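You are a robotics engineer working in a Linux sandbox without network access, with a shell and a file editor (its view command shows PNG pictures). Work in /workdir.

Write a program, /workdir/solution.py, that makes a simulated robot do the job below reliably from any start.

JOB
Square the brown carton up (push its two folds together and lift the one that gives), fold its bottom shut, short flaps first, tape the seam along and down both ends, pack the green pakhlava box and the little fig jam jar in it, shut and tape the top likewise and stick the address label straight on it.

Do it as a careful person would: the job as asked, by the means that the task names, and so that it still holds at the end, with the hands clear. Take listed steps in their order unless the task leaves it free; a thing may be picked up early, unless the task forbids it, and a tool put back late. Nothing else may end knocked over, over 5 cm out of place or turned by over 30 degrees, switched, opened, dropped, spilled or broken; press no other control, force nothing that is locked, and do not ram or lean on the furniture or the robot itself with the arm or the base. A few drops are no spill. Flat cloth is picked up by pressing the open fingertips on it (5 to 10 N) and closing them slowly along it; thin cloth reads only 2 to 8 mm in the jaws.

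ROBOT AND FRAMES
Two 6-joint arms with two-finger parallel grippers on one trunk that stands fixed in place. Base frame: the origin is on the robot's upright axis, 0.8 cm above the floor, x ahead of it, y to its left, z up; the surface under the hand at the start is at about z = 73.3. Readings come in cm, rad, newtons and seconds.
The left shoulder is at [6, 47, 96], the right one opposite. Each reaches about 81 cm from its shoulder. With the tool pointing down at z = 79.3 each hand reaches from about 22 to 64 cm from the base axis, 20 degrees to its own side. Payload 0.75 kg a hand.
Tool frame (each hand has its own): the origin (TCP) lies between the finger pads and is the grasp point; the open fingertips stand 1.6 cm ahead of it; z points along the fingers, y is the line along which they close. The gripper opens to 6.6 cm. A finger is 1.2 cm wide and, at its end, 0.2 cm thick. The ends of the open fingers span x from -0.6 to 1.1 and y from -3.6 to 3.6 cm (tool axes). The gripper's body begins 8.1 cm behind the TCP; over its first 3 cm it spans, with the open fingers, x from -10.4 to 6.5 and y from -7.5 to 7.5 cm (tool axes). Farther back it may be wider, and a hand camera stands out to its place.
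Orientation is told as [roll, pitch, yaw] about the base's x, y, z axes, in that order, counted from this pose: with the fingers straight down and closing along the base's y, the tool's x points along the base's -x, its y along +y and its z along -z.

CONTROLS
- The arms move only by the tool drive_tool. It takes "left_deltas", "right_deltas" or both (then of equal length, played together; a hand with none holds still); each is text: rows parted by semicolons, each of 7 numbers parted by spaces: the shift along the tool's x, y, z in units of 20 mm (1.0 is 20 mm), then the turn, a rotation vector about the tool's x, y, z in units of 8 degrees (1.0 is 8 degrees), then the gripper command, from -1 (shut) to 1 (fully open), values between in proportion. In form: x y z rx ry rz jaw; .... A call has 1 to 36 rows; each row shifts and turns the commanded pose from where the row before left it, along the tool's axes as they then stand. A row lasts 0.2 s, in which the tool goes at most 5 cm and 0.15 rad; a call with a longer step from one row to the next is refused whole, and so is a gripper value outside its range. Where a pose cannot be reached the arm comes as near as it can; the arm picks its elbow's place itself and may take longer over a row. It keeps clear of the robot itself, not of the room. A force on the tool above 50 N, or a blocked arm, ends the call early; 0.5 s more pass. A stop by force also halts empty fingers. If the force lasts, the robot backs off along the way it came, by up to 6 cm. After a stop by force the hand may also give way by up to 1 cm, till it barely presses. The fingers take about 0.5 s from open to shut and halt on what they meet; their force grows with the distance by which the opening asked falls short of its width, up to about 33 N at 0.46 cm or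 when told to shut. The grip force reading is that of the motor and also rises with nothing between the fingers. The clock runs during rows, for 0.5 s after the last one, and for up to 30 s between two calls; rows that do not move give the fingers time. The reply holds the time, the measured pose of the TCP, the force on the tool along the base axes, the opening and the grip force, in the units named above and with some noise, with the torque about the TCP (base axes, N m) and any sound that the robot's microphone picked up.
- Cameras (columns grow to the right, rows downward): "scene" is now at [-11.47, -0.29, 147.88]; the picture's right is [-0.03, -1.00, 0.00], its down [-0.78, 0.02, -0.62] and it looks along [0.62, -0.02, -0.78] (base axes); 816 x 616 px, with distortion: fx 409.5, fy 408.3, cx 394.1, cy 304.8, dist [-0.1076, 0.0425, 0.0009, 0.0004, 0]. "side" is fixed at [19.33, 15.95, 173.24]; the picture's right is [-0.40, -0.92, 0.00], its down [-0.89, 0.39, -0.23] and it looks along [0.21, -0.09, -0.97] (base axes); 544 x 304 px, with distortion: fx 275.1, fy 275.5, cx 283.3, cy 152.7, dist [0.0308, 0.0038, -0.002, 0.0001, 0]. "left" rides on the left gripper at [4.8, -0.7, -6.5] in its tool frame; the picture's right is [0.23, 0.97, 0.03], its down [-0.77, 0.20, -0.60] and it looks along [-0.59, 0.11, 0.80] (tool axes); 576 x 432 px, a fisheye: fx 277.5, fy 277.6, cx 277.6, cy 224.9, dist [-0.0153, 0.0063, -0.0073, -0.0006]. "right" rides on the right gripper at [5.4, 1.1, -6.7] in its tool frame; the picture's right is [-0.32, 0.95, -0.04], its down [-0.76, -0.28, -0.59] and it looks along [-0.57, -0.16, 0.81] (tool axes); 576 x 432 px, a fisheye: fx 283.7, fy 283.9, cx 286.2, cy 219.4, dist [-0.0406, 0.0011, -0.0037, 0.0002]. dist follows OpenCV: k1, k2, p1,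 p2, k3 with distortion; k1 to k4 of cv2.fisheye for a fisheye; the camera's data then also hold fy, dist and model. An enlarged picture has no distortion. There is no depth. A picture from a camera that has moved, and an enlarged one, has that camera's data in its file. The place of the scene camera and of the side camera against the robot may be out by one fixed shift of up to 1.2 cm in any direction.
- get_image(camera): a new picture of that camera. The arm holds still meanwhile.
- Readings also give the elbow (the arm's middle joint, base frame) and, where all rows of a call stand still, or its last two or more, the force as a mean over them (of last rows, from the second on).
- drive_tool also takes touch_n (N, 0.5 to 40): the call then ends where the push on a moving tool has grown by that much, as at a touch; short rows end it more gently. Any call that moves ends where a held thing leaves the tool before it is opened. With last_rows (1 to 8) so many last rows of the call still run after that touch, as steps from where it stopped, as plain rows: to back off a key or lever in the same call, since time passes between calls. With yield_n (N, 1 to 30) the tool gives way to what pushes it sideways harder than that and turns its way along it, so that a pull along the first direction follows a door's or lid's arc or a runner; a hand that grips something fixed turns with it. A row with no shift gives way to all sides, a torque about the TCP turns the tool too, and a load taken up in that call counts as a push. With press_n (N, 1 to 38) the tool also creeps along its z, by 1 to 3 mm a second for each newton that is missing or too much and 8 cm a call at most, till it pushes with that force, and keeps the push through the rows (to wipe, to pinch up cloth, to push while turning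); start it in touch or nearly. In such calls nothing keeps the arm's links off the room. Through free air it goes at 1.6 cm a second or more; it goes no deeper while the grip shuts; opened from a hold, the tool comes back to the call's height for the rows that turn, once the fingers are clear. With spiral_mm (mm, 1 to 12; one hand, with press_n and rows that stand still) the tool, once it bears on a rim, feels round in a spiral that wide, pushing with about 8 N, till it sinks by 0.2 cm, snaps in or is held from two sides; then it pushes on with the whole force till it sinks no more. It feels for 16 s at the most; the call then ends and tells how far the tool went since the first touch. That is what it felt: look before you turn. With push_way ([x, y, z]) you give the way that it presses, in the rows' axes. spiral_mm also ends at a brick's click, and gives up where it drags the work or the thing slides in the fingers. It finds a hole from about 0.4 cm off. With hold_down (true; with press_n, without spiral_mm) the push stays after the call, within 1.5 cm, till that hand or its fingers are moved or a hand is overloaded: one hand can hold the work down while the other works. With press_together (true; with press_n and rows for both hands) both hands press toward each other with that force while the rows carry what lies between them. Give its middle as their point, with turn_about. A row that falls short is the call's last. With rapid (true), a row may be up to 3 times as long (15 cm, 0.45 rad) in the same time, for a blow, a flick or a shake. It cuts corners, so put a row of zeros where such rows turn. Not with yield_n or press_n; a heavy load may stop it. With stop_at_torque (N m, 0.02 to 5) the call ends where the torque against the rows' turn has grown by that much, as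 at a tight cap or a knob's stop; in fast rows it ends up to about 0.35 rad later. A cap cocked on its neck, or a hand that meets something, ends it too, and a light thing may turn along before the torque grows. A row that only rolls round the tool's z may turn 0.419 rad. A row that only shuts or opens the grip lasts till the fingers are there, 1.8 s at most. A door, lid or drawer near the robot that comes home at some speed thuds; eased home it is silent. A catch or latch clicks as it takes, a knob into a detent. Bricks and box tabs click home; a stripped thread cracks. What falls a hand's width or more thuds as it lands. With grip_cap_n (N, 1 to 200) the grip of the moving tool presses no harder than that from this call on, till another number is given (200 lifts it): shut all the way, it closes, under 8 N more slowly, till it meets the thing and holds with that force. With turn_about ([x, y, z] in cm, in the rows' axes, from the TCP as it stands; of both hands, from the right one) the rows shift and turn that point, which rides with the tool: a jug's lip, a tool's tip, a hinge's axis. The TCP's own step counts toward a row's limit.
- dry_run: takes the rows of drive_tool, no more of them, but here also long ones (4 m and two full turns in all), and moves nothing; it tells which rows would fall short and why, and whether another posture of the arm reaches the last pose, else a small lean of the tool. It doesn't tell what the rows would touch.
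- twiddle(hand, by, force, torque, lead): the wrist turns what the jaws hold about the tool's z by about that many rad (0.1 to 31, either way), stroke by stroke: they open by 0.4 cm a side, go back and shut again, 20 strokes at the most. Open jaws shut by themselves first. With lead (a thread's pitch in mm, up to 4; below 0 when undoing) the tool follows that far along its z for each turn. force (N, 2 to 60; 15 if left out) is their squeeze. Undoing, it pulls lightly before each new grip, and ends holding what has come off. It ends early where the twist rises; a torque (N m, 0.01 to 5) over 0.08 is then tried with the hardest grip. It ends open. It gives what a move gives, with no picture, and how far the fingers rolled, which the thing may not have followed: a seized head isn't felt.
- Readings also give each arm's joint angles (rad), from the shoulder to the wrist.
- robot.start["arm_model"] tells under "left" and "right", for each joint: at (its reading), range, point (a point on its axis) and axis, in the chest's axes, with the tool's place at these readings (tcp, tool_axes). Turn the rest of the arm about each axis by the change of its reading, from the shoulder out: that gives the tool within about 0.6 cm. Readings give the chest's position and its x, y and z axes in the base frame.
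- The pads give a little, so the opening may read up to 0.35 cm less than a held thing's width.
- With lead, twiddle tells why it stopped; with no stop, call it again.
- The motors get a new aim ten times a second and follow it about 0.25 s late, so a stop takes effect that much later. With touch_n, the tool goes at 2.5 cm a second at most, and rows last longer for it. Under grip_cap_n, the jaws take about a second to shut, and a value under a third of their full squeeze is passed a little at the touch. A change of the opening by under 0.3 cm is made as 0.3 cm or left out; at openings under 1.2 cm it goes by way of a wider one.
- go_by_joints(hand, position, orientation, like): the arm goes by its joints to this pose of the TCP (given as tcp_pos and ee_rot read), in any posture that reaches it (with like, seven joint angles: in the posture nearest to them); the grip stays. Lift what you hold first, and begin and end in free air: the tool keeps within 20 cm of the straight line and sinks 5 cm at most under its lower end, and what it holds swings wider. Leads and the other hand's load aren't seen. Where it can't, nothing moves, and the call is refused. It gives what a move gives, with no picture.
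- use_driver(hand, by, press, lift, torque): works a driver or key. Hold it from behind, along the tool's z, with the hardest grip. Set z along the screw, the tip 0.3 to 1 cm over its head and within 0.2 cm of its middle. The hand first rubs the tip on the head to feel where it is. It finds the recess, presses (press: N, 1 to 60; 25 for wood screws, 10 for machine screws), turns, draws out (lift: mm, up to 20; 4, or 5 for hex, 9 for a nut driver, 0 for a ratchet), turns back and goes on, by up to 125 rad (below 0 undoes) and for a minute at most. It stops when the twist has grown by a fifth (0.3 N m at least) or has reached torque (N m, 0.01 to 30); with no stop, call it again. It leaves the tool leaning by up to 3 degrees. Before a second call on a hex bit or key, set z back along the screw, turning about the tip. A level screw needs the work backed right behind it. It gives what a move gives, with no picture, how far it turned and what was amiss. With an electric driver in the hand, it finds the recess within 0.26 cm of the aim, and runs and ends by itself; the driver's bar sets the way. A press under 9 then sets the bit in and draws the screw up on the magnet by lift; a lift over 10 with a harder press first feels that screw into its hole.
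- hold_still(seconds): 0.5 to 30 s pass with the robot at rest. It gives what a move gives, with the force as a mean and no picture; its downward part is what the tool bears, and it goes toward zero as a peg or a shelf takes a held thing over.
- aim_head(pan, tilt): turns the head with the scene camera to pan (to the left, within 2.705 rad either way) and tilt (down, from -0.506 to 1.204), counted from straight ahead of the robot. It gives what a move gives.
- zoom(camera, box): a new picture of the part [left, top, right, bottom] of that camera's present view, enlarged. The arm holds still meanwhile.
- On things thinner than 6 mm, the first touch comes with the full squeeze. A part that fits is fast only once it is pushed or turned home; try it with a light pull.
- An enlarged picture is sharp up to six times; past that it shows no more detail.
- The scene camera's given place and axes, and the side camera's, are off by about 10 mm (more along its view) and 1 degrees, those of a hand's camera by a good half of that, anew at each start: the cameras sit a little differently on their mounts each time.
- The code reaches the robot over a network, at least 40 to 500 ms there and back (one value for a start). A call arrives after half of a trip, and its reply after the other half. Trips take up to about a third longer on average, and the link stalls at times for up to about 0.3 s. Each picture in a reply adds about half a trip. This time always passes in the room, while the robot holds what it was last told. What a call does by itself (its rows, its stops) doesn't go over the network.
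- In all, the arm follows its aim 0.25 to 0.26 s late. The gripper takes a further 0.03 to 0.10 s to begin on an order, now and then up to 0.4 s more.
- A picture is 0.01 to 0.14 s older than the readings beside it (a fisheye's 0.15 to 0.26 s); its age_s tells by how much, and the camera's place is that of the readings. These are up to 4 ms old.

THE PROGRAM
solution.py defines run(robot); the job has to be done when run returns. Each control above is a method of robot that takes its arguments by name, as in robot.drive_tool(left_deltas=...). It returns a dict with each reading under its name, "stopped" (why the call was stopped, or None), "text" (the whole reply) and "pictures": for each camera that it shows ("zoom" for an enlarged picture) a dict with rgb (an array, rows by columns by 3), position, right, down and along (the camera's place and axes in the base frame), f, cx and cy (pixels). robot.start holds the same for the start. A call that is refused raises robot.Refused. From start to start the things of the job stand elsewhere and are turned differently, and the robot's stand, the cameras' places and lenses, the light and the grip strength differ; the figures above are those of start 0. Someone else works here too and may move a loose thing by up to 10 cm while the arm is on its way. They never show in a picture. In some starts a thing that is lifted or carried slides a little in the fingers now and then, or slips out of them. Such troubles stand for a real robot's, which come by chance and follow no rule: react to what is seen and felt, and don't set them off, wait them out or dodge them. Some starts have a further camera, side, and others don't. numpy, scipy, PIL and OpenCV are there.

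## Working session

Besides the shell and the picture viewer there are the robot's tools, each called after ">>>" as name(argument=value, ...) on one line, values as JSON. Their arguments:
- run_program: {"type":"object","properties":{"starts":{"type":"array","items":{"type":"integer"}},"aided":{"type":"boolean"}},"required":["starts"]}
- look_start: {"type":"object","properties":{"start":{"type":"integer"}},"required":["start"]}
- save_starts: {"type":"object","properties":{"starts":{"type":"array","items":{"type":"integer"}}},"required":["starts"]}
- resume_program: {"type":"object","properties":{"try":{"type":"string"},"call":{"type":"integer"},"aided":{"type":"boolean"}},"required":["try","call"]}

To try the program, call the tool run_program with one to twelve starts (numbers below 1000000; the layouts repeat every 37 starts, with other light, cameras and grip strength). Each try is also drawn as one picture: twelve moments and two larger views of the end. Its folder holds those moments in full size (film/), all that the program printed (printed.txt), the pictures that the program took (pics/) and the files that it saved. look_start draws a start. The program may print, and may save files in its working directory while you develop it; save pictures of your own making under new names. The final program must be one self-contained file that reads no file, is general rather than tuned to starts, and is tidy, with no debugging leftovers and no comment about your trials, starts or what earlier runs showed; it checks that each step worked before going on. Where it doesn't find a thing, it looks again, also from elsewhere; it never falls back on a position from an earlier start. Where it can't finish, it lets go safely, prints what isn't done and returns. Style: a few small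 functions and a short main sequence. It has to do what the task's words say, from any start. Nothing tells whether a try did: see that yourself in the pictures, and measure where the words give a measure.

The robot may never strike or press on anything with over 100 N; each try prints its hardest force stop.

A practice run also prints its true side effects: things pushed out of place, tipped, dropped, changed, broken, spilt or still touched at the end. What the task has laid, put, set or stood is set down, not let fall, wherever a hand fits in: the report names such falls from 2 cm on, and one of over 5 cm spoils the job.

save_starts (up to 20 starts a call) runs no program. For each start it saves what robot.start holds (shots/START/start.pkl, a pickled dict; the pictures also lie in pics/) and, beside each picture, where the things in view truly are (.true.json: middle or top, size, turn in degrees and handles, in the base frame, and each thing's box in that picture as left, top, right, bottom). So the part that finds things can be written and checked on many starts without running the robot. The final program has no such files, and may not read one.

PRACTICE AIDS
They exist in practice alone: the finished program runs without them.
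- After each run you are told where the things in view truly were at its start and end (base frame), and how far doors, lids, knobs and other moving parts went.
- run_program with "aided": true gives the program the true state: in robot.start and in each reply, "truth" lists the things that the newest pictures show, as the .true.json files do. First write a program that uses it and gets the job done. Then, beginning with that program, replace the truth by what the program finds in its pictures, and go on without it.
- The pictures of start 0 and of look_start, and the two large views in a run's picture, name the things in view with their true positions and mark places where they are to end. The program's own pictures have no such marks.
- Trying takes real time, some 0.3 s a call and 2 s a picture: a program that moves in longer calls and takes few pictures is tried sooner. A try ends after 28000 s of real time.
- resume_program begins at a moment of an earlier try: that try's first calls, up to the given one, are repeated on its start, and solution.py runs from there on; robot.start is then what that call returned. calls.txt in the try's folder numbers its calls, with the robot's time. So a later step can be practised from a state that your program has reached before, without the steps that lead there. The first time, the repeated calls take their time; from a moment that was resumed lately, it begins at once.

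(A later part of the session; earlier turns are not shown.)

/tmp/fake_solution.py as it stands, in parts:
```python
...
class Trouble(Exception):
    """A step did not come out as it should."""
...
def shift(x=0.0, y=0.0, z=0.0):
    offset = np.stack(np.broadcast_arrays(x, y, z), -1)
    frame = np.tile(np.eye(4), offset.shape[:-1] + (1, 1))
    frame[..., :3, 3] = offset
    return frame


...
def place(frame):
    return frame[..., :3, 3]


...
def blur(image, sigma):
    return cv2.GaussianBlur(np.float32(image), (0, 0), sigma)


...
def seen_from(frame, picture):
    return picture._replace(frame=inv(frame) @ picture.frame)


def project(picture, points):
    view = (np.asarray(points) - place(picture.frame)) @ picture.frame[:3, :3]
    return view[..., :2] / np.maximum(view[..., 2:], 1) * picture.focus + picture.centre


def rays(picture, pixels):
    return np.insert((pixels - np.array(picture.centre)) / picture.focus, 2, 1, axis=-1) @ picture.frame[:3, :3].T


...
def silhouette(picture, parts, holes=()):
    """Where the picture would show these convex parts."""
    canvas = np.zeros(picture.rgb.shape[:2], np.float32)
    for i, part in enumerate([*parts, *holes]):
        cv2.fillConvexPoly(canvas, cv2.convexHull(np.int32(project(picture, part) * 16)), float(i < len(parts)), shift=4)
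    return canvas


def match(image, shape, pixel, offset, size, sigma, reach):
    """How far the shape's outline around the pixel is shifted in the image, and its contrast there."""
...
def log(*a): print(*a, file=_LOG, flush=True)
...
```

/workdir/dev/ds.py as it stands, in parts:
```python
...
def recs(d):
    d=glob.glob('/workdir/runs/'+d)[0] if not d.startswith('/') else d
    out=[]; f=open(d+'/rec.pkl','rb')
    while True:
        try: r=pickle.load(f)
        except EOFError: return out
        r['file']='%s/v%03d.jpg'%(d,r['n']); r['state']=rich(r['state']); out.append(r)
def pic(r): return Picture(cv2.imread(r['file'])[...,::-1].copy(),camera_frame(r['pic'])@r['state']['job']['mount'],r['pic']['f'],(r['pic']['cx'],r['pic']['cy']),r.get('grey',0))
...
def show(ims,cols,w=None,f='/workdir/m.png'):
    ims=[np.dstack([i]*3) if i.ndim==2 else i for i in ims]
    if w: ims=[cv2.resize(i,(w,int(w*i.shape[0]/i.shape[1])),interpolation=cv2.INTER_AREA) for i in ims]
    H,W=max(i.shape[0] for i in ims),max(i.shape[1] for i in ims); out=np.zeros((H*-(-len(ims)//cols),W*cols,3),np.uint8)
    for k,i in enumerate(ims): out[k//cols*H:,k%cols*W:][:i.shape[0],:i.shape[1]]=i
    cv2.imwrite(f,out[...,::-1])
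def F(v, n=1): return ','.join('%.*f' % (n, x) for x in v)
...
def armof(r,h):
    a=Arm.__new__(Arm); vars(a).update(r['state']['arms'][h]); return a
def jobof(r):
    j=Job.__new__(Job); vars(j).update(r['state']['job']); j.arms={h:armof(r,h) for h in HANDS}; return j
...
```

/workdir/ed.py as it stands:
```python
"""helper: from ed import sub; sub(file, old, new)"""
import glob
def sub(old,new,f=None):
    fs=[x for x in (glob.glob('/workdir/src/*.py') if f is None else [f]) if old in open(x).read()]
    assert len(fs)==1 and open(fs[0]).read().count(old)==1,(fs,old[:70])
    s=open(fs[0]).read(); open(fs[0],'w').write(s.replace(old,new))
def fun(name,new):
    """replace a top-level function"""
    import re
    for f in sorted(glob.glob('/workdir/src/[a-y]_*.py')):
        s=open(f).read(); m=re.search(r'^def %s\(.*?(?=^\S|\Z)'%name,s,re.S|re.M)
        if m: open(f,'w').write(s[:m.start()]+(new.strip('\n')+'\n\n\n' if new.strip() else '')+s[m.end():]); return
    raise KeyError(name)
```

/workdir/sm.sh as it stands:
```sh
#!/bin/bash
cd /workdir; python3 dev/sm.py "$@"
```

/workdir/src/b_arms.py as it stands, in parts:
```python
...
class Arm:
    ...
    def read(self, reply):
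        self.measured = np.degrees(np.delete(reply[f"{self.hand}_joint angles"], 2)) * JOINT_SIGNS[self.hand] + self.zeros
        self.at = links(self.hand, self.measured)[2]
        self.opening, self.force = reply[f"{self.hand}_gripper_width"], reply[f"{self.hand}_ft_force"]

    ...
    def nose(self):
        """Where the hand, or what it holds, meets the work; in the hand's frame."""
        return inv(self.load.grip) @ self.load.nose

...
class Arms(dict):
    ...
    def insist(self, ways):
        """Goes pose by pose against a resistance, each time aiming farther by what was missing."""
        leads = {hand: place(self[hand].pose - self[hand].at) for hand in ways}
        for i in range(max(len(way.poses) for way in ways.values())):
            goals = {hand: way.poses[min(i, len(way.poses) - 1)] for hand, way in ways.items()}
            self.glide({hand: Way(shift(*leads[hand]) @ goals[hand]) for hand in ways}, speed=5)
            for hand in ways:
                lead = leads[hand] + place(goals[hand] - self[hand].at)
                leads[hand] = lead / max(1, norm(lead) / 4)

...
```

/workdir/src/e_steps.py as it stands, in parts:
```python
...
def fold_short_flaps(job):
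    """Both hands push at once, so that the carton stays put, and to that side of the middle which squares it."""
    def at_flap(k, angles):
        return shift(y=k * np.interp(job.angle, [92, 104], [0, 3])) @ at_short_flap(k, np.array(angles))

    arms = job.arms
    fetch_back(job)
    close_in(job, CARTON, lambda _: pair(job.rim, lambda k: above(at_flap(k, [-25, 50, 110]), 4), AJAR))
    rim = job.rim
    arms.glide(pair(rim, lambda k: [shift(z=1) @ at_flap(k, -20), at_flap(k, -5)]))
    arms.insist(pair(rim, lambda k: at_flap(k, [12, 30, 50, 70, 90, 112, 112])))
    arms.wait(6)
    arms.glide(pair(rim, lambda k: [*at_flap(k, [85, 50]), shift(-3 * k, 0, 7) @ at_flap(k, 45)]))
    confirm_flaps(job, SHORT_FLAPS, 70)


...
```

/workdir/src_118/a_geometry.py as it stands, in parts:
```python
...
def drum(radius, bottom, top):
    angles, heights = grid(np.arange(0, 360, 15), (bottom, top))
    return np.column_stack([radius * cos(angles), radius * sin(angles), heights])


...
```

```bash
cd /workdir && ./sm.sh 122 | cut -c1-260; cat > dev/st3.py <<'EOF'
import glob,re,sys
for f in sorted(sum([glob.glob('/workdir/runs/%s_start*/log.txt'%r) for r in sys.argv[1:]],[])):
    n=f.split('/')[-2]
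    L=open(f).read().split('\n'); step=None; cur=None; out=[]
    for i,l in enumerate(L):
        if l.startswith('STEP'): step=l.split()[1]
        if l.strip().startswith('gun: grip'):
            if cur is None or cur['r']: cur=dict(step=step,r=[],ok='?'); out.append(cur)
            cur['dip']=l.split()[4]
        if ' roll:' in l and cur is not None:
            h=l.split('heard:')[1] if 'heard:' in l else '-'
            cur['r'].append(h.replace('rip','r').replace('snap','S').replace(', ','').strip()[:6])
        if ' peek ' in l and cur is not None: cur['r'].append('[%s]'%l.split()[3])
        if 'TAPE' in l and cur is not None: cur['ok']='ok    ' if 'True' in l else 'BAD'+l.split()[1]
    for c in out: print(n[9:].ljust(3),c['step'][0],c['dip'],c['ok'],' '.join(c['r']))
EOF
python3 dev/st3.py 122
```

```text
== 122_start21 work 43.0,-14.0/-59 pack 35.8,-2.0/-59 edge 29.0,-5.0/1 table 73.95 | q b1.64 j1.77 l1.55 g1.07 c0.95 tape 0.19 err b0.3 j0.8 l1.0 g1.0 c4.7
   views aside@61 jar s 0.0; aside@62 jar l 1.78; t1@114 carton s 0.53; t3@233 carton s 0.69; ttape@393 gun s 0.75; ttape@393 gun s 0.73; ttape@394 gun s 0.78
   moved t2@223 carton -1.2,-4.5/-3
    no tape at 4; ttape: RETRY the tape does not cover the seam; LABEL 0.1,0.4,0.1 0.99; press: DONE 458 t=1151
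== 122_start124 work 43.0,-14.0/-59 pack 36.8,-3.7/-59 edge 31.9,-5.0/1 table 75.05 | q b1.67 j1.07 l1.2 g0.99 c0.93 tape 0.23 err b1.2 j0.9 l1.2 g1.2 c5.3
   views survey@38 label s 0.92; t1@113 carton s 0.58; t3@247 carton s 0.67; jar@286 jar s 1.0; jar@287 jar l 1.07
   moved t2@237 carton -1.4,-5.0/-3
    bshort: RETRY stopped in row 3 (right hand): the force on the tool passed its limit at 51 N ; LABEL 0.2,0.5,-1.8 1.00; press: DONE 425 t=1000
== 122_start134 work 40.0,-14.0/-56 pack 33.3,-4.1/-56 edge 25.9,-5.0/-4 table 74.39 | q b1.63 j1.39 l1.44 g0.9 c0.73 tape 0.17 err b1.0 j1.0 l1.5 g1.8 c5.5
   views survey@38 label s 0.86; t1@108 carton s 0.48; jar@312 jar s 1.0; jar@314 jar s 0.88; jar@316 jar l 1.62; jar@318 jar s 0.82; jar@319 jar l 1.39; ttape@442 gun s 0.84
   moved btape@212 gun -0.6,1.2/11; t2@265 carton -1.2,-4.8/-2; t3@275 carton 1.2,4.6/2
    no tape at -11; btape: RETRY the tape does not run down both ends; no tape at -11; ttape: RETRY the tape does not run down both ends; LABEL 0.4,0.8,0.0 0.96; press: DONE 508 t=1390
== 122_start148 work 43.0,-14.0/-59 pack 35.8,-2.0/-59 edge 25.9,-5.0/-1 table 73.22 | q b1.63 j1.48 l1.63 g1.15 c1.03 tape 0.13 err b0.6 j0.6 l0.8 g1.0 c4.7
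   views t1@109 carton s 0.51; t3@229 carton s 0.64
   moved t2@219 carton -1.0,-4.6/2
    LABEL 0.2,0.5,1.5 0.97; press: DONE 411 t=1109
== 122_start150 work 38.5,-10.0/-53 pack 33.7,-3.6/-53 edge 26.4,-5.0/3 table 74.67 | q b1.63 j1.44 l1.48 g1.14 c0.71 tape 0.23 err b1.1 j0.9 l1.1 g0.9 c4.9
   views t1@112 carton s 0.41
   moved t2@239 carton -0.8,-4.5/-1; t3@249 carton 1.3,5.1/3
    bshort: RETRY stopped in row 4 (left hand): the force on the tool passed its limit at 68 N ; LABEL -0.2,0.6,-0.5 0.99; press: DONE 428 t=1014
== 122_start152 work 43.0,-14.0/-59 pack 35.8,-2.0/-59 edge 28.9,-5.0/3 table 73.40 | q b1.68 j1.7 l1.62 g1.2 c0.76 tape 0.21 err b0.6 j0.6 l1.0 g1.2 c5.2
   views t1@110 carton s 0.64
   moved t2@220 carton -1.2,-4.5/-1; t3@230 carton 1.1,4.9/3
    LABEL 0.3,0.5,-0.5 0.98; press: DONE 417 t=1089
== 122_start154 work 43.0,-14.0/-59 pack 35.8,-2.0/-59 edge 29.4,-5.0/7 table 73.13 | q b1.45 j1.43 l1.63 g1.11 c0.75 tape 0.23 err b1.5 j1.5 l1.8 g2.3 c5.3
   views t3@230 carton s 0.7
   moved t1@110 carton 1.2,5.2/1; t2@220 carton -1.3,-4.5/-0
    LABEL 0.3,0.2,-0.5 0.95; press: DONE 419 t=1131
== 122_start155 work 43.0,-14.0/-59 pack 35.8,-2.0/-59 edge 28.7,-5.0/0 table 73.11 | q b1.68 j1.51 l1.36 g1.21 c1.09 tape 0.22 err b1.1 j1.3 l2.0 g2.1 c5.4
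   views t1@108 carton s 0.45; t3@226 carton s 0.7
   moved t2@216 carton -1.1,-4.7/-2
    LABEL 0.1,0.3,-1.8 0.96; press: DONE 406 t=1094
== 122_start164 work 40.0,-12.0/-56 pack 34.4,-3.7/-56 edge 22.9,-5.0/-3 table 74.96 | q b1.68 j1.4 l1.57 g1.1 c1.03 tape 0.19 err b0.6 j0.8 l1.0 g0.8 c5.2
   views aside@58 jar s 0.29; aside@59 jar l 1.4; t1@117 carton s 0.66; btape@174 gun s 0.72; t3@234 carton s 0.63; ttape@349 gun s 0.71; ttape@394 gun s 0.71; ttape@404 gun s 0.72
   moved t2@224 carton -0.9,-4.3/0
    no tape at -11; ttape: RETRY the tape does not run down both ends; ttape: RETRY stopped in row 6 (right hand): the held thing left the tool; LABEL 0.1,0.4,-0.2 0.90; press: DONE 472 t=1184
== 122_start166 work 43.0,-14.0/-59 pack 35.8,-2.0/-59 edge 26.8,-5.0/7 table 73.80 | q b1.69 j1.7 l1.2 g1.23 c0.83 tape 0.25 err b0.8 j0.9 l1.2 g0.8 c5.0
   views t1@107 carton s 0.61
   moved t2@215 carton -1.0,-4.4/-1; t3@225 carton 1.5,5.2/2; back@290 carton 7.1,-0.0/1
    back: RETRY a pose was out of reach; LABEL 0.0,0.5,0.1 0.99; press: DONE 419 t=1018
124 b 57 ok     - [12.6,-0.5,-3.8] rr [12.6,-0.5,-1.2] rr rr [2.8,0.2,1.3] rrrrr r [-13.0,-0.6,-1.3] r [-12.7,-1.1,-3.6] r S -
124 t 65 ok     r [12.6,0.1,-3.5] r [12.5,0.2,-0.8] rr r [1.8,-0.0,1.4] rrrr r [-12.6,-0.2,-1.2] r [-12.4,-0.4,-3.6] r S -
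134 b 74 BAD-11 r [12.7,-0.6,-3.9] rr [12.6,-0.2,-1.0] rrr rrr [2.2,-0.4,1.3] rrrrr - [-12.7,-1.5,-1.6] - [-12.6,-1.5,-3.6] - S -
134 b 75 ok     r [12.5,-0.6,-3.7] r [12.6,0.0,-0.7] rr rrr [1.7,-0.2,1.3] rrrr r [-12.7,-1.3,-1.8] rr [-12.7,-1.1,-4.1] - S -
134 t 75 BAD-11 r [12.5,-0.8,-3.8] r [12.6,-0.0,-0.9] rr rr [2.2,-0.4,1.4] rrrrr - [-12.6,-1.2,-1.3] - [-12.7,-1.2,-4.0] - S -
134 t 74 ok     r [12.3,-0.9,-3.7] r [12.5,-0.4,-0.8] rrrr r [2.2,-0.4,1.4] rrrr r [-12.6,-1.2,-1.5] rr [-12.7,-1.2,-3.9] - S -
148 b 73 ok     - [12.5,0.5,-3.6] rr [12.6,0.9,-0.6] r rr [2.7,0.5,1.3] rrrr r [-12.6,1.0,-1.1] r [-12.7,0.8,-3.5] r S -
148 t 71 ok     - [12.6,0.2,-4.3] rr [12.5,1.3,-1.3] rr rr [3.5,1.0,1.4] rrrrr r [-12.6,1.1,-1.3] r [-12.6,1.0,-3.8] r S -
150 b 72 ok     - [12.7,0.6,-3.9] rr [12.8,1.0,-1.1] rrr rr [2.4,0.7,1.3] rrrrr r [-12.7,0.2,-1.8] r [-12.7,0.0,-3.9] r S -
150 t 73 ok     - [12.4,-0.1,-4.1] rr [12.5,0.5,-1.2] rr rr [2.6,0.3,1.4] rrrrr r [-12.8,0.1,-2.2] r [-12.7,-0.1,-3.8] - S -
152 b 74 ok     - [12.5,0.1,-3.7] rr [12.7,0.8,-1.0] rrr rrr [3.3,0.4,1.3] rrrrr r [-12.5,0.7,-1.6] rr [-12.6,0.7,-3.9] - S -
152 t 74 ok     r [12.6,0.0,-4.1] r [12.6,0.6,-1.4] rr rr [3.2,0.2,1.4] rrrrr r [-12.7,0.0,-1.7] rr [-12.5,-0.3,-4.3] - S -
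154 b 71 ok     r [12.7,-0.1,-3.9] r [12.6,0.4,-1.0] rr rr [2.6,0.2,1.3] rrrr r [-12.6,1.0,-1.7] rr [-12.8,0.9,-4.4] - S -
154 t 71 ok     r [12.7,-0.8,-3.8] r [12.5,-0.1,-0.9] rr rr [3.1,0.1,1.4] rrrr r [-12.6,0.0,-1.5] rr [-12.7,-0.2,-4.2] - S -
155 b 74 ok     r [12.7,0.1,-4.0] r [12.5,0.2,-1.1] rr rrr [2.2,0.2,1.3] rrrrr r [-12.6,0.1,-1.9] rr [-12.5,-0.0,-4.0] - S -
155 t 74 ok     r [12.5,-0.2,-4.0] r [12.6,0.0,-1.1] rr rr [2.6,0.1,1.4] rrrrr r [-12.7,0.3,-2.0] r [-12.6,0.2,-4.0] - S -
164 b 68 ok     r [12.6,-0.3,-3.6] rr [12.5,-0.5,-1.3] r r [2.5,0.6,1.4] rrrrr r [-12.6,-0.9,-1.9] r [-12.5,-1.0,-4.1] - S -
164 t 69 BAD-11 r [12.5,0.2,-3.9] r [12.6,0.6,-1.3] r rrr [1.6,1.4,1.5] rrrr - [-12.7,1.0,-2.6] - [-12.7,0.9,-4.9] - S -
164 t 61 ok     r [12.3,0.6,-3.9] r [12.5,0.3,-1.4] rr r [1.7,0.8,1.4] rrrr r [-12.5,0.5,-1.7] rr [-12.6,0.4,-3.9] - S -
166 b 75 ok     r [12.6,0.5,-3.6] r [12.4,0.7,-0.7] rr rr [2.6,0.2,1.3] rrrr r [-12.7,-0.3,-1.9] rr [-12.7,0.0,-4.4] - S -
166 t 72 ok     - [12.6,0.4,-3.9] rr [12.5,0.4,-0.8] rr rr [2.9,0.2,1.3] rrrrr r [-12.7,-0.4,-1.9] rr [-12.7,-0.6,-4.5] SrSr S
21  b 38 ok     r [12.4,-0.4,-3.2] r [12.4,-1.0,-0.6] rr rr [2.3,-0.9,1.4] rrrr r [-12.9,-0.8,-2.0] r [-13.2,-0.7,-4.7] S -
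21  t 38 BAD4 r [12.4,-1.0,-3.2] r [12.4,-0.6,-0.6] r Sr [1.7,-1.1,1.4] rrrrr - [-13.0,-1.3,-1.6] - [-13.1,-1.5,-4.3] S -
21  t 38 ok     r [12.5,-1.0,-3.6] r [12.5,-0.9,-0.9] rr rr [2.4,-0.5,1.4] rrrrr r [-13.0,-0.7,-1.6] rr [-13.1,-1.2,-4.2] S -
```

```bash
cd /workdir; cp -r src src_122; for s in 124 150; do grep -n "" runs/122_start$s/log.txt | sed -n '/STEP t1/,/STEP bfar/p' | cut -d: -f2- | grep -v "rooms\|settle\|travel" | cut -c1-150 | sed -n '1,24p'; echo; done; for s in runs/122_start*; do echo -n "$(basename $s) "; grep "SEE carton\|STEP" $s/log.txt | sed -n '/STEP t1/,/STEP bfar/p' | sed -n '2p;8p' | sed 's/.* v /v /' | paste -sd' '; done
```

```text
STEP t1 104 t=223
  105 SEE carton s q1.10 39.9,-15.0,75.1/-76 d -0.0,0.0,0.0/-0 v 94 err -0.7,-0.4/-0.6 wl=92 wr=92
  107 SEE carton s q1.22 39.8,-15.0,75.1/-76 d 0.0,-0.1,0.0/-0 v 94 err -0.7,-0.5/-0.8 wl=92 wr=92
  . 108 tumble:1212 l e=0.0,0.3,-0.1 r0 F=-3,4,6 w0.0 r e=-0.2,-0.2,-0.1 r0 F=-6,-1,5 w0.0
  . 109 tumble:1213 l e=0.0,-0.0,-0.1 r0 F=-9,17,4 w0.0 r e=-0.0,0.0,0.1 r0 F=5,-10,-4 w0.0
  . 110 tumble:1216 l e=0.2,0.1,0.0 r0 F=-10,15,4 w0.0 r e=-0.1,-0.4,0.2 r1 F=-4,-10,1 w0.0
  . 111 tumble:1217 l e=0.2,0.1,1.0 r2 F=-15,24,12 w0.0 r e=0.2,-0.2,1.1 r1 F=-4,-10,8 w0.0
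  . 112 tumble:1218 l e=-0.1,-0.0,-0.4 r0 F=4,-6,-7 w0.0 r e=-0.1,-0.2,-0.0 r0 F=0,1,-6 w0.0
  113 SEE carton s q0.58 49.5,-15.0,75.1/-60 d 4.2,5.1,0.0/-1 v 67 err 6.2,-1.2/-0.0 wl=104 wr=104
  113 SEE carton s q1.58 43.2,-14.3,75.1/-60 d 0.4,-0.0,0.0/-1 v 103 err -0.2,-0.6/-0.3 wl=104 wr=104
  114 SEE carton s q1.60 43.2,-14.4,75.1/-60 d 0.4,-0.0,0.0/-1 v 103 err -0.2,-0.6/-0.3 wl=104 wr=104
STEP bshort 114 t=253
  115 SEE carton s q1.60 43.2,-14.4,75.1/-60 d 0.0,0.0,0.0/-0 v 103 err -0.1,-0.6/-0.4 wl=104 wr=104
  116 SEE carton s q1.59 43.2,-14.4,75.1/-60 d -0.0,-0.0,0.0/0 v 103 err -0.2,-0.6/-0.2 wl=104 wr=104
  118 SEE carton s q1.57 43.2,-14.3,75.1/-60 d -0.0,0.1,0.0/-0 v 103 err -0.1,-0.6/-0.5 wl=104 wr=104
  . 119 fold_short_flaps:1248 l e=-0.2,-0.1,-0.1 r0 F=-8,10,-2 w3.6 r e=0.1,-0.2,0.2 r0 F=15,3,2 w3.5
  . 120 insist:376 l e=-0.3,0.0,-0.1 r0 F=-9,13,-1 w3.6 r e=0.5,-0.8,0.2 r1 F=14,1,3 w3.5
  . 121 insist:376 l e=-0.1,0.1,-0.0 r0 F=-10,14,-2 w3.6 r e=1.0,-1.4,0.2 r2 F=14,0,3 w3.5
  . 122 insist:376 l e=0.0,-0.1,0.3 r0 F=-11,14,-2 w3.6 r e=1.2,-1.6,0.2 r2 F=15,-0,1 w3.6
  . 123 insist:376 l e=0.2,-0.1,1.0 r1 F=-9,12,3 w3.6 r e=1.3,-1.7,0.5 r2 F=8,-4,7 w3.5
  . 124 insist:376 l e=0.5,-0.3,2.3 r3 F=0,-0,17 w3.5 r e=1.6,-1.6,1.5 r3 F=7,-7,18 w3.4
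  . 125 insist:376 l e=2.0,-0.3,5.4 r6 F=1,4,34 w3.4 r e=2.6,-0.9,4.2 r7 F=10,-4,38 w3.2
  . 126 insist:376 l e=0.0,0.0,0.0 r0 F=-4,4,-1 w3.6 r e=0.0,0.0,0.0 r0 F=-7,-2,2 w3.4 stopped in row 3 (right hand): the force on the tool passed its
RETRY stopped in row 3 (right hand): the force on the tool passed its limit at 51 N (the readings are from after the stop); the commanded pose is now 

STEP t1 103 t=215
  104 SEE carton s q1.41 45.1,-9.9,74.7/-74 d 0.0,0.0,0.0/0 v 92 err 0.5,-0.4/-1.0 wl=90 wr=90
  106 SEE carton s q1.45 45.1,-9.9,74.7/-74 d 0.0,-0.0,0.0/0 v 92 err 0.4,-0.4/-0.9 wl=90 wr=90
  . 107 tumble:1212 l e=0.0,-0.0,0.1 r0 F=-4,4,5 w0.0 r e=0.1,0.1,0.2 r0 F=-7,-1,4 w0.0
  . 108 tumble:1213 l e=-0.2,0.0,0.2 r0 F=-10,16,6 w0.0 r e=-0.2,0.1,0.1 r0 F=11,-10,-7 w0.0
  . 109 tumble:1216 l e=0.1,-0.1,0.3 r1 F=-5,8,3 w0.0 r e=0.0,-0.3,0.0 r0 F=-1,-10,1 w0.0
  . 110 tumble:1217 l e=0.0,-0.1,0.7 r1 F=-13,19,10 w0.0 r e=0.2,-0.2,0.8 r0 F=-1,-12,9 w0.0
  . 111 tumble:1218 l e=0.0,-0.0,-0.3 r0 F=4,-5,-6 w0.0 r e=-0.1,0.0,-0.1 r0 F=2,1,-5 w0.0
  112 SEE carton s q0.41 48.3,-12.1,74.7/-19 d 7.6,6.5,0.0/34 v 75 err 10.0,-2.5/32.3 wl=82 wr=82
  112 SEE carton s q1.64 38.8,-10.0,74.7/-51 d 0.2,0.2,0.0/2 v 82 err 0.5,-0.4/-0.1 wl=82 wr=82
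  113 SEE carton s q1.63 38.8,-9.9,74.7/-51 d 0.1,0.3,0.0/2 v 82 err 0.5,-0.3/-0.3 wl=82 wr=82
STEP bshort 113 t=244
  114 SEE carton s q1.63 38.8,-9.9,74.7/-51 d -0.0,-0.0,0.0/0 v 82 err 0.5,-0.3/-0.2 wl=82 wr=82
  115 SEE carton s q1.64 38.8,-10.0,74.7/-51 d 0.0,-0.0,0.0/0 v 82 err 0.5,-0.4/-0.1 wl=82 wr=82
  117 SEE carton s q1.48 38.7,-9.9,74.7/-51 d -0.1,-0.0,0.0/0 v 82 err 0.4,-0.3/-0.0 wl=82 wr=82
  . 118 fold_short_flaps:1248 l e=-0.1,-0.1,0.0 r0 F=-4,8,-2 w3.3 r e=-0.1,0.1,-0.2 r0 F=16,7,2 w3.5
  . 119 insist:376 l e=-0.3,-0.2,0.2 r0 F=-5,10,-3 w3.3 r e=0.4,-0.6,-0.2 r1 F=17,5,1 w3.5
  . 120 insist:376 l e=-0.7,-0.3,0.3 r0 F=-6,12,-1 w3.4 r e=1.1,-1.2,0.1 r2 F=16,3,2 w3.5
  . 121 insist:376 l e=-0.9,-0.5,0.5 r1 F=-8,11,1 w3.4 r e=1.4,-1.3,0.3 r2 F=14,2,3 w3.5
  . 122 insist:376 l e=-0.9,-0.8,1.2 r2 F=-8,9,7 w3.6 r e=1.6,-1.5,0.8 r3 F=13,0,6 w3.5
  . 123 insist:376 l e=-0.7,-0.8,2.8 r3 F=-7,8,21 w3.6 r e=2.2,-1.4,2.2 r4 F=9,-6,24 w3.4
  . 124 insist:376 l e=0.0,0.0,0.0 r0 F=-1,4,-1 w3.6 r e=0.0,0.0,0.0 r0 F=-3,-2,-0 w3.5 stopped in row 4 (left hand): the force on the tool passed its
RETRY stopped in row 4 (left hand): the force on the tool passed its limit at 68 N (the readings are from after the stop); the commanded pose is now t
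  . 125 rise:1011 l e=0.0,-0.1,1.2 r1 F=1,-1,-4 w3.6

122_start124 v 94 err -0.7,-0.4/-0.6 wl=92 wr=92 v 103 err -0.1,-0.6/-0.4 wl=104 wr=104
122_start134 v 94 err -0.5,-0.1/-0.2 wl=92 wr=92 v 94 err -0.7,-0.2/0.2 wl=95 wr=95
122_start148 v 93 err 0.5,-0.1/-1.2 wl=92 wr=92 v 85 err 0.3,-0.3/-0.2 wl=85 wr=85
122_start150 v 92 err 0.5,-0.4/-1.0 wl=90 wr=90 v 82 err 0.5,-0.3/-0.2 wl=82 wr=82
122_start152 v 91 err -0.1,-0.3/-0.5 wl=90 wr=90 v 94 err -0.2,-0.4/-0.9 wl=94 wr=94
122_start154 v 94 err -0.2,0.9/0.3 wl=92 wr=92 v 90 err -0.1,0.5/0.9 wl=91 wr=91
122_start155 v 93 err -0.8,0.0/-0.9 wl=91 wr=91 v 101 err -0.6,-0.1/-0.3 wl=101 wr=101
122_start164 v 93 err -0.2,-0.2/-0.4 wl=91 wr=91 v 91 err -0.4,-0.4/0.0 wl=92 wr=92
122_start166 v 92 err -0.1,0.1/0.9 wl=91 wr=91 v 96 err -0.1,-0.0/0.9 wl=96 wr=96
122_start21 v 92 err -0.4,0.3/-0.3 wl=90 wr=90 v 101 err 0.0,0.2/1.1 wl=102 wr=102
```

```bash
cd /workdir && for s in 124 150; do sed -n '/RETRY/,/STEP bfar/p' runs/122_start$s/log.txt | grep "SEE" | sed -n '1p;$p' | cut -c1-150; done; python3 - <<'EOF'
import glob,re
for f in sorted(glob.glob('/workdir/runs/12[12]_start*/log.txt')+glob.glob('/workdir/runs/118_start*/log.txt')+glob.glob('/workdir/runs/114_start*/log.txt')):
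    t=open(f).read(); t=t[t.index('STEP bshort'):t.index('STEP bfar')].split('RETRY')[0]
    w=re.findall(r'wl=(\d+)',t); 
    I=[re.findall(r'e=(\S+)',l) for l in t.split('\n') if 'insist' in l]
    import numpy as np
    last=[l for l in t.split('\n') if 'SEE' in l][-1]
    print(f.split('/')[-2].replace('start',''),w[0],'->',w[-1],' '.join('%.1f/%.1f'%tuple(np.linalg.norm(eval(e)) for e in i) for i in I), re.findall(r' d (\S+)',last)[0],' '.join(re.findall(r'b[bflr]=\S+',last)))
EOF
```

```text
  129 SEE carton s q1.07 43.4,-14.1,75.1/-59 d -0.2,0.3,0.0/1 v 88 err -0.1,-0.5/2.5 bl=42 br=43 tb=2 wl=87 wr=87
  147 SEE carton s q1.38 43.4,-14.1,75.1/-62 d 0.2,-0.1,0.0/0 v 87 err -0.1,-0.4/-0.1 bl=66 br=64 wl=88 wr=88
  127 SEE carton s q1.26 38.5,-10.5,74.7/-48 d 0.3,-0.5,0.0/3 v 85 err 0.3,-0.3/-0.9 bl=40 br=43 wl=86 wr=86
  145 SEE carton s q1.18 38.5,-10.5,74.7/-48 d 0.0,-0.0,0.0/-1 v 85 err 0.1,-0.2/-0.2 bl=69 br=68 tb=2 wl=87 wr=87
114_52 84 -> 90 0.2/0.7 0.4/1.6 0.6/1.8 0.8/1.4 0.4/0.6 0.7/0.6 0.6/1.1 -0.0,-0.0,0.0/1 bl=67 br=69
114_54 92 -> 88 0.3/0.7 0.7/1.4 0.9/1.7 1.0/1.1 0.7/0.6 0.6/1.1 0.7/1.6 0.1,0.2,0.0/-1 bl=65 br=67
114_56 86 -> 89 0.3/0.8 0.3/1.8 0.4/1.8 0.6/1.4 0.8/0.6 0.6/0.7 0.5/1.0 -0.1,-0.1,0.0/2 bl=65 br=69
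114_57 85 -> 87 0.3/0.7 0.4/1.7 0.6/1.7 1.1/1.0 1.2/0.4 0.9/0.7 0.8/1.1 0.2,0.0,-0.0/0 bl=67 br=65
114_59 99 -> 89 0.3/0.9 0.6/1.9 1.0/2.0 1.1/1.2 1.0/0.3 0.8/0.9 0.5/1.5 -0.1,0.1,-0.0/2 bl=69 br=65
114_61 91 -> 89 0.2/0.9 0.4/1.7 0.7/1.6 0.7/1.0 0.7/0.6 0.7/0.6 0.4/1.0 -0.0,0.0,0.0/-0 bl=68 br=69
114_62 99 -> 92 0.2/0.7 0.3/1.8 0.6/2.0 1.0/2.0 0.8/1.2 0.7/0.4 0.9/0.9 -0.3,0.0,0.0/1 bl=63 br=66
114_76 88 -> 90 0.5/0.9 0.6/1.5 0.8/1.5 1.1/0.9 0.9/0.3 0.8/0.7 0.6/0.9 0.6,0.1,-0.0/1 bl=69 br=64
114_78 94 -> 88 0.3/0.8 0.6/1.7 0.9/1.5 1.0/1.0 1.0/0.5 0.7/1.0 0.5/1.4 -0.3,0.0,0.0/-1 bl=68 br=68
114_81 92 -> 89 0.2/0.8 0.4/1.6 0.3/1.4 0.5/1.1 0.7/0.5 0.7/0.6 0.7/1.1 -0.2,0.1,0.0/-0 bl=67 br=66
118_112 83 -> 87 0.5/0.7 0.7/1.7 1.2/1.8 1.5/1.4 1.3/0.8 1.0/0.4 0.8/0.7 -0.2,-0.3,0.0/-3 bl=68 br=66
118_114 95 -> 91 0.3/0.8 0.2/1.7 0.5/1.8 1.0/1.0 0.8/0.3 0.7/0.9 0.5/0.9 0.4,0.0,0.0/0 bl=70 br=64
118_116 88 -> 90 0.3/0.9 0.4/1.6 0.7/1.8 0.9/1.1 1.0/0.5 0.8/0.7 0.6/1.0 -0.1,0.1,0.0/1 bl=70 br=67
118_119 96 -> 90 0.3/0.6 0.4/1.6 0.5/1.8 0.6/1.8 0.8/0.9 0.8/0.4 0.7/1.0 -0.3,0.1,0.0/-0 bl=67 br=65
118_123 97 -> 91 0.0/0.6 0.4/1.6 0.7/1.8 0.7/1.3 0.7/0.8 0.7/0.6 0.7/0.9 -0.3,0.1,0.0/0 bl=67 br=68
118_124 106 -> 106 0.2/0.8 0.5/2.4 1.5/5.0 2.0/6.3 4.6/7.5 0.0/0.0 0.0,0.0,0.0/0 
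118_134 90 -> 89 0.4/0.6 0.6/1.3 1.0/1.3 1.2/1.2 1.0/0.6 1.0/0.7 0.7/1.3 -0.0,0.1,0.0/-2 bl=67 br=65
118_21 101 -> 89 0.1/0.9 0.5/2.3 1.0/3.4 1.6/3.6 3.0/4.0 2.5/1.3 1.8/0.9 -0.8,-0.6,0.0/2 bl=68 br=69
118_85 91 -> 90 0.3/0.7 0.5/1.6 0.9/1.4 1.2/1.0 1.0/0.5 0.7/0.5 0.6/0.9 -0.1,-0.0,0.0/0 bl=68 br=68
118_95 99 -> 88 0.3/0.7 0.2/1.7 0.5/2.6 1.3/3.2 0.9/0.2 0.9/2.0 0.9/1.0 0.9,-0.0,0.0/0 bl=69 br=67
121_124 106 -> 90 0.2/1.0 0.1/1.6 0.3/2.0 0.9/1.4 1.1/0.9 1.0/0.7 0.8/0.9 0.6,0.3,-0.0/-3 bl=69 br=64
122_124 104 -> 104 0.3/1.0 0.1/1.7 0.3/2.0 1.0/2.2 2.4/2.7 5.8/5.0 0.0/0.0 -0.0,0.1,0.0/-0 
122_134 95 -> 89 0.3/0.8 0.6/1.6 0.8/1.3 0.9/1.1 0.9/0.5 1.0/0.5 0.6/1.1 -0.2,0.2,0.0/-1 bl=70 br=64
122_148 85 -> 87 0.2/0.9 0.5/1.7 1.0/1.3 1.1/0.7 1.0/1.2 0.8/1.6 0.5/1.8 0.1,0.0,0.0/-3 bl=69 br=69
122_150 82 -> 82 0.4/0.7 0.8/1.6 1.1/1.9 1.7/2.3 3.0/3.4 0.0/0.0 -0.1,-0.0,0.0/0 
122_152 94 -> 88 0.1/0.8 0.4/1.5 0.9/1.4 1.0/0.9 1.0/0.7 0.8/1.6 0.5/1.8 -0.1,0.0,-0.0/-0 bl=69 br=67
122_154 91 -> 87 0.2/0.7 0.5/1.6 0.5/1.2 0.8/0.6 0.7/0.6 0.3/1.5 0.2/1.8 0.1,-0.1,0.0/-2 bl=66 br=68
122_155 101 -> 91 0.2/0.9 0.4/1.5 0.7/1.6 0.9/1.4 1.0/0.7 0.7/0.4 0.6/0.9 0.1,0.3,0.0/1 bl=68 br=66
122_164 92 -> 90 0.5/0.8 0.6/1.6 0.8/1.6 0.9/1.2 0.9/0.5 0.6/0.6 0.5/1.3 -0.2,0.0,0.0/-1 bl=66 br=66
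122_166 96 -> 88 0.1/0.9 0.4/1.7 0.7/1.5 0.8/1.1 0.9/0.6 0.7/1.0 0.5/1.9 -0.3,0.1,0.0/1 bl=67 br=67
122_21 102 -> 91 0.3/0.9 0.4/1.7 0.5/1.9 0.9/1.1 1.0/0.5 0.6/0.9 0.7/0.9 0.3,-0.1,0.0/0 bl=66 br=65
```

```bash
cd /workdir && python3 - <<'EOF'
import glob,re,collections
import numpy as np
D=collections.defaultdict(list)
for f in sorted(sum([glob.glob('/workdir/runs/%s_start*/log.txt'%r) for r in (108,114,118,122)],[])):
    for blk in open(f).read().split('STEP ')[1:]:
        z=[eval(e)[2] for l in blk.split('\n') if 'insist' in l for e in re.findall(r'e=(\S+)',l)]
        if z: D[blk.split()[0]].append(max(z))
for k,v in D.items(): print(k,sorted(v)[-12:])
EOF
```

```text
bshort [1.0, 1.0, 1.0, 1.0, 1.1, 1.1, 1.2, 1.7, 2.8, 2.8, 4.5, 5.4]
blong [1.1, 1.1, 1.1, 1.1, 1.1, 1.1, 1.2, 1.2, 1.2, 1.2, 1.3, 1.3]
spread [0.8, 0.8, 0.8, 0.8, 0.8, 0.8, 0.9, 0.9, 0.9, 0.9, 0.9, 1.0]
tshort [0.9, 0.9, 0.9, 0.9, 0.9, 0.9, 0.9, 1.0, 1.1, 1.1, 1.1, 1.1]
tlong [1.2, 1.2, 1.2, 1.2, 1.3, 1.3, 1.3, 1.3, 1.3, 1.3, 1.4, 1.5]
```

```bash
cd /workdir && cat > /tmp/e.py <<'EOF'
from ed import *
sub("shift(y=k * np.interp(job.angle, [92, 104], [0, 3]))", "shift(y=k * (job.angle - 92) / 7)")
sub("and to that side of the middle which squares it", "and so far off the middle as squares it")
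sub('''                lead = leads[hand] + place(goals[hand] - self[hand].at)
''', '''                if place(self[hand].at - self[hand].pose)[Z] > 2.1:
                    raise Trouble(f"something jams under the {hand} hand")
                lead = leads[hand] + place(goals[hand] - self[hand].at)
''')
EOF
PYTHONPATH=. python3 /tmp/e.py
cat > /tmp/v.py <<'EOF'
import sys; sys.path.insert(0,'/workdir/dev')
exec(open('/workdir/dev/ds.py').read())
ims=[]
for s in (134,21):
    R=[r for r in recs('122_start%d'%s) if r['kind']=='peek' or r['kind'].startswith('held')]
    R=[r for r in R if r['step']==('btape' if s==134 else 'ttape')][1:6]
    for r in R[:2]+R[3:]:
        P=pic(r); a=armof(r,RIGHT); uv=project(P,place(a.at@a.nose))
        ims.append(cv2.getRectSubPix(P.rgb,(700,525),(float(uv[0]),float(uv[1])-60)))
show(ims,4,400)
EOF
python3 /tmp/v.py
```

```text
(no output)
```

View /workdir/m.png

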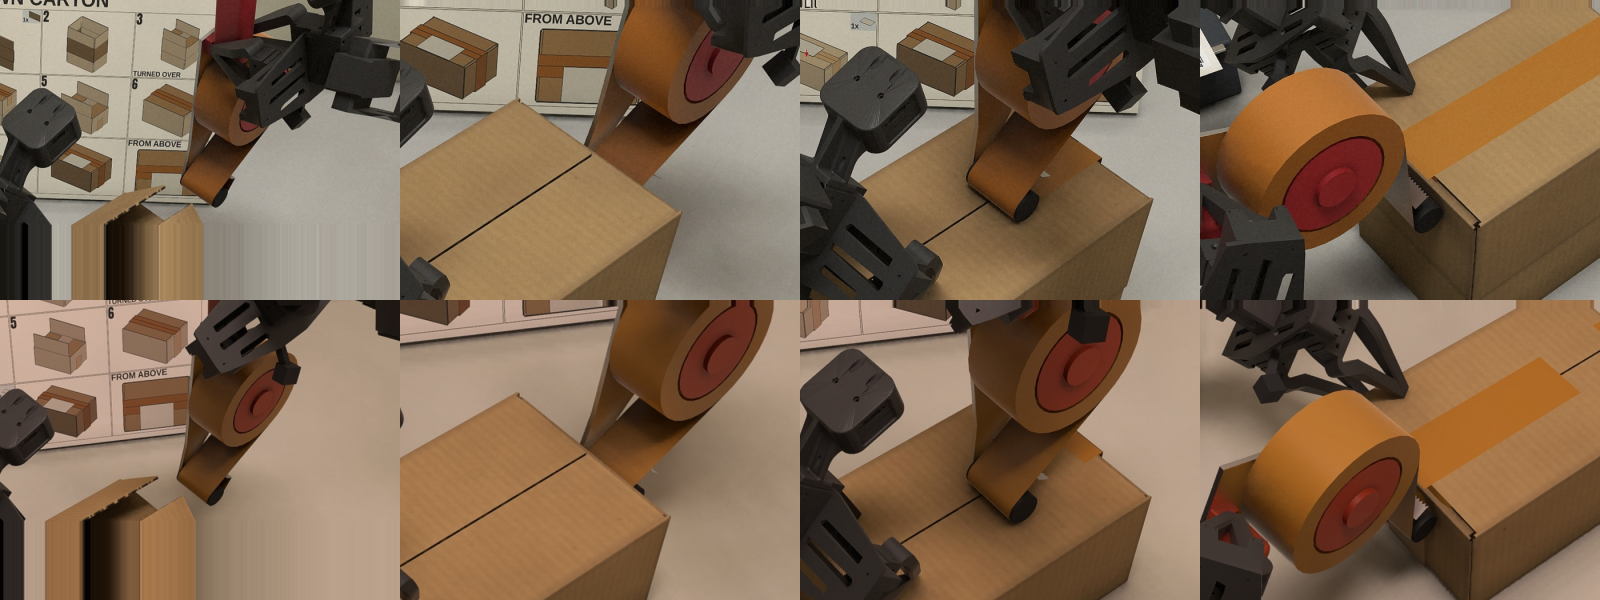

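```bash
cd /workdir && sed -n 1,75p src/a_geometry.py; cat > dev/t123.py <<'EOF'
exec(open('/workdir/dev/ds.py').read())
import re
def see(job,P,axis,level,zz=2.65,rad=1.2):
    arm=job.arms[RIGHT]; P=seen_from(job.rim,P._replace(rgb=blur(P.rgb,1)))
    end=inv(job.rim)@arm.at@arm.nose@shift(z=zz); pixel=project(P,place(end))
    dark=-np.log(np.clip(P.rgb[...,0]/job.grey[0],0.15,0.5))
    off,c=match(np.float32(dark),silhouette(seen_from(end,P),[drum(rad,0,0)]),pixel,0,151,5,80)
    ray=rays(P,pixel+off); p=place(P.frame)+ray*(level-place(P.frame)[axis])/ray[axis]-zz*end[:3,Z]
    return p,c,pixel+off,off
ims=[];E={X:[],Z:[]}
for d in sorted(glob.glob('/workdir/runs/122_start*')):
    T={int(m[0]):(np.array(eval(m[1])),np.array(eval(m[2]))) for m in re.findall(r'peek (\d+) TRUE (\S+) .*READ (\S+)',open(d+'/log.txt').read())}
    out=[]
    for r in recs(d):
        if r['kind']!='peek' or r['n'] not in T: continue
        t,rd=T[r['n']]
        if t[0]>10 or t[2]<-3: continue
        job=jobof(r); P=pic(r); ax=Z if t[0]>0 else X
        p,c,uv,off=see(job,P,ax,1.35 if ax==Z else -12.65)
        E[ax].append([*(p-t),*(rd-t)]); out.append('%s c%.1f'%(F(p-t),c))
        im=cv2.getRectSubPix(P.rgb,(160,160),tuple(map(float,uv))); cv2.circle(im,(80,80),2,(0,255,255),-1); ims.append(im)
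    print(d[-3:],' | '.join(out))
for a in E: print(a,np.mean(E[a],0),np.std(E[a],0))
show(ims,12,110)
EOF
python3 dev/t123.py
```

```text
"""Erects, packs, tapes and labels a carton with two arms.

Lengths are in cm, angles in degrees, forces in newtons; poses are 4 x 4 matrices, alone or stacked.
A hand's pose is that of the point between its fingertips. A carton's frame has x along its
length, from the left hand's end to the right hand's, y away from the robot and z up.
"""
from collections import namedtuple
from contextlib import suppress

import cv2
import numpy as np
from numpy.linalg import inv, norm
from scipy.optimize import differential_evolution, least_squares, lsq_linear
from scipy.spatial.transform import Rotation


class Trouble(Exception):
    """A step did not come out as it should."""


class OutOfReach(Trouble):
    """An arm could not take a pose."""


# ------------------------------------------------------------------ geometry

X, Y, Z = range(3)


def sin(angle):
    return np.sin(np.radians(angle))


def cos(angle):
    return np.cos(np.radians(angle))


def atan(y, x):
    return np.degrees(np.arctan2(y, x))


def wrap(angle, period=360):
    return (angle + period / 2) % period - period / 2


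def shift(x=0.0, y=0.0, z=0.0):
    offset = np.stack(np.broadcast_arrays(x, y, z), -1)
    frame = np.tile(np.eye(4), offset.shape[:-1] + (1, 1))
    frame[..., :3, 3] = offset
    return frame


def spin(axis, angle):
    frame, i, j = np.tile(np.eye(4), np.shape(angle) + (1, 1)), (axis + 1) % 3, (axis + 2) % 3
    frame[..., i, i] = frame[..., j, j] = cos(angle)
    frame[..., j, i], frame[..., i, j] = sin(angle), -sin(angle)
    return frame


def spot(x, y, z, yaw):
    return shift(x, y, z) @ spin(Z, yaw)


def aim(x, y, z, bearing, dip, roll=0):
    """A hand at (x, y, z) that points along the bearing and down by dip, its camera underneath."""
    return spot(x, y, z, bearing) @ spin(Y, 90 + np.asarray(dip)) @ spin(Z, roll)


def place(frame):
    return frame[..., :3, 3]


def yaw_of(frame):
    return atan(frame[..., 1, 0], frame[..., 0, 0])

124 -0.5,-0.5,0.0 c1.0 | 0.1,0.2,0.6 c0.5 | 0.0,-0.2,-0.1 c1.0 | 0.0,-0.4,0.6 c0.5
134 -0.3,0.1,0.0 c1.1 | 0.1,0.7,-0.5 c0.6 | 0.3,-0.0,0.0 c1.1 | 0.1,-0.0,1.3 c0.6 | 0.4,-0.1,-0.1 c1.1 | 0.1,-0.3,1.6 c0.6 | 0.8,-0.0,-0.1 c1.1 | 0.1,-0.8,2.4 c0.5
148 -0.1,-0.5,0.0 c1.1 | -0.0,-0.8,-0.4 c0.7 | 0.1,-0.2,-0.0 c1.1 | 0.0,-1.5,1.5 c0.6
150 -0.3,-0.7,0.0 c1.1 | 0.1,-0.2,-0.4 c0.6 | 0.1,-0.2,-0.1 c1.0 | 0.2,-0.2,0.2 c0.5
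152 -0.1,-0.2,0.0 c1.1 | -0.1,-0.3,0.1 c0.6 | 0.1,0.0,-0.1 c1.1 | 0.1,-0.5,1.5 c0.6
154 -0.2,-0.3,0.0 c1.1 | -0.0,-1.4,-0.0 c0.6 | 0.2,-0.3,-0.1 c1.1 | -0.0,-1.0,0.7 c0.7
155 -0.3,-0.2,0.0 c1.1 | 0.0,-0.0,-0.3 c0.7 | 0.1,-0.1,-0.1 c1.1 | 0.1,-0.4,0.6 c0.7
164 -0.2,-0.2,-0.0 c1.1 | 0.0,0.4,-0.5 c0.6 | 0.5,-0.1,-0.1 c1.1 | 0.2,-0.5,1.5 c0.7 | 0.9,0.1,-0.0 c1.1 | -0.1,-1.5,3.3 c0.7
166 0.0,-0.3,0.0 c1.1 | 0.1,0.2,-0.3 c0.7 | 0.3,-0.0,0.0 c1.1 | 0.1,-0.7,1.8 c0.7
t21 -0.3,-0.1,-0.1 c1.1 | -0.3,-0.3,0.8 c0.5 | 0.3,-0.0,-0.1 c1.0 | -0.1,-0.5,1.4 c0.5 | 0.1,-0.1,-0.1 c1.1 | -0.1,-0.6,1.4 c0.6
0 [ 0.02 -0.44  0.78  0.61  0.25  0.25] [0.11 0.54 0.98 0.56 0.79 0.29]
2 [ 0.08 -0.18 -0.03  0.22 -0.17 -0.26] [0.33 0.19 0.06 0.53 0.41 0.21]
```

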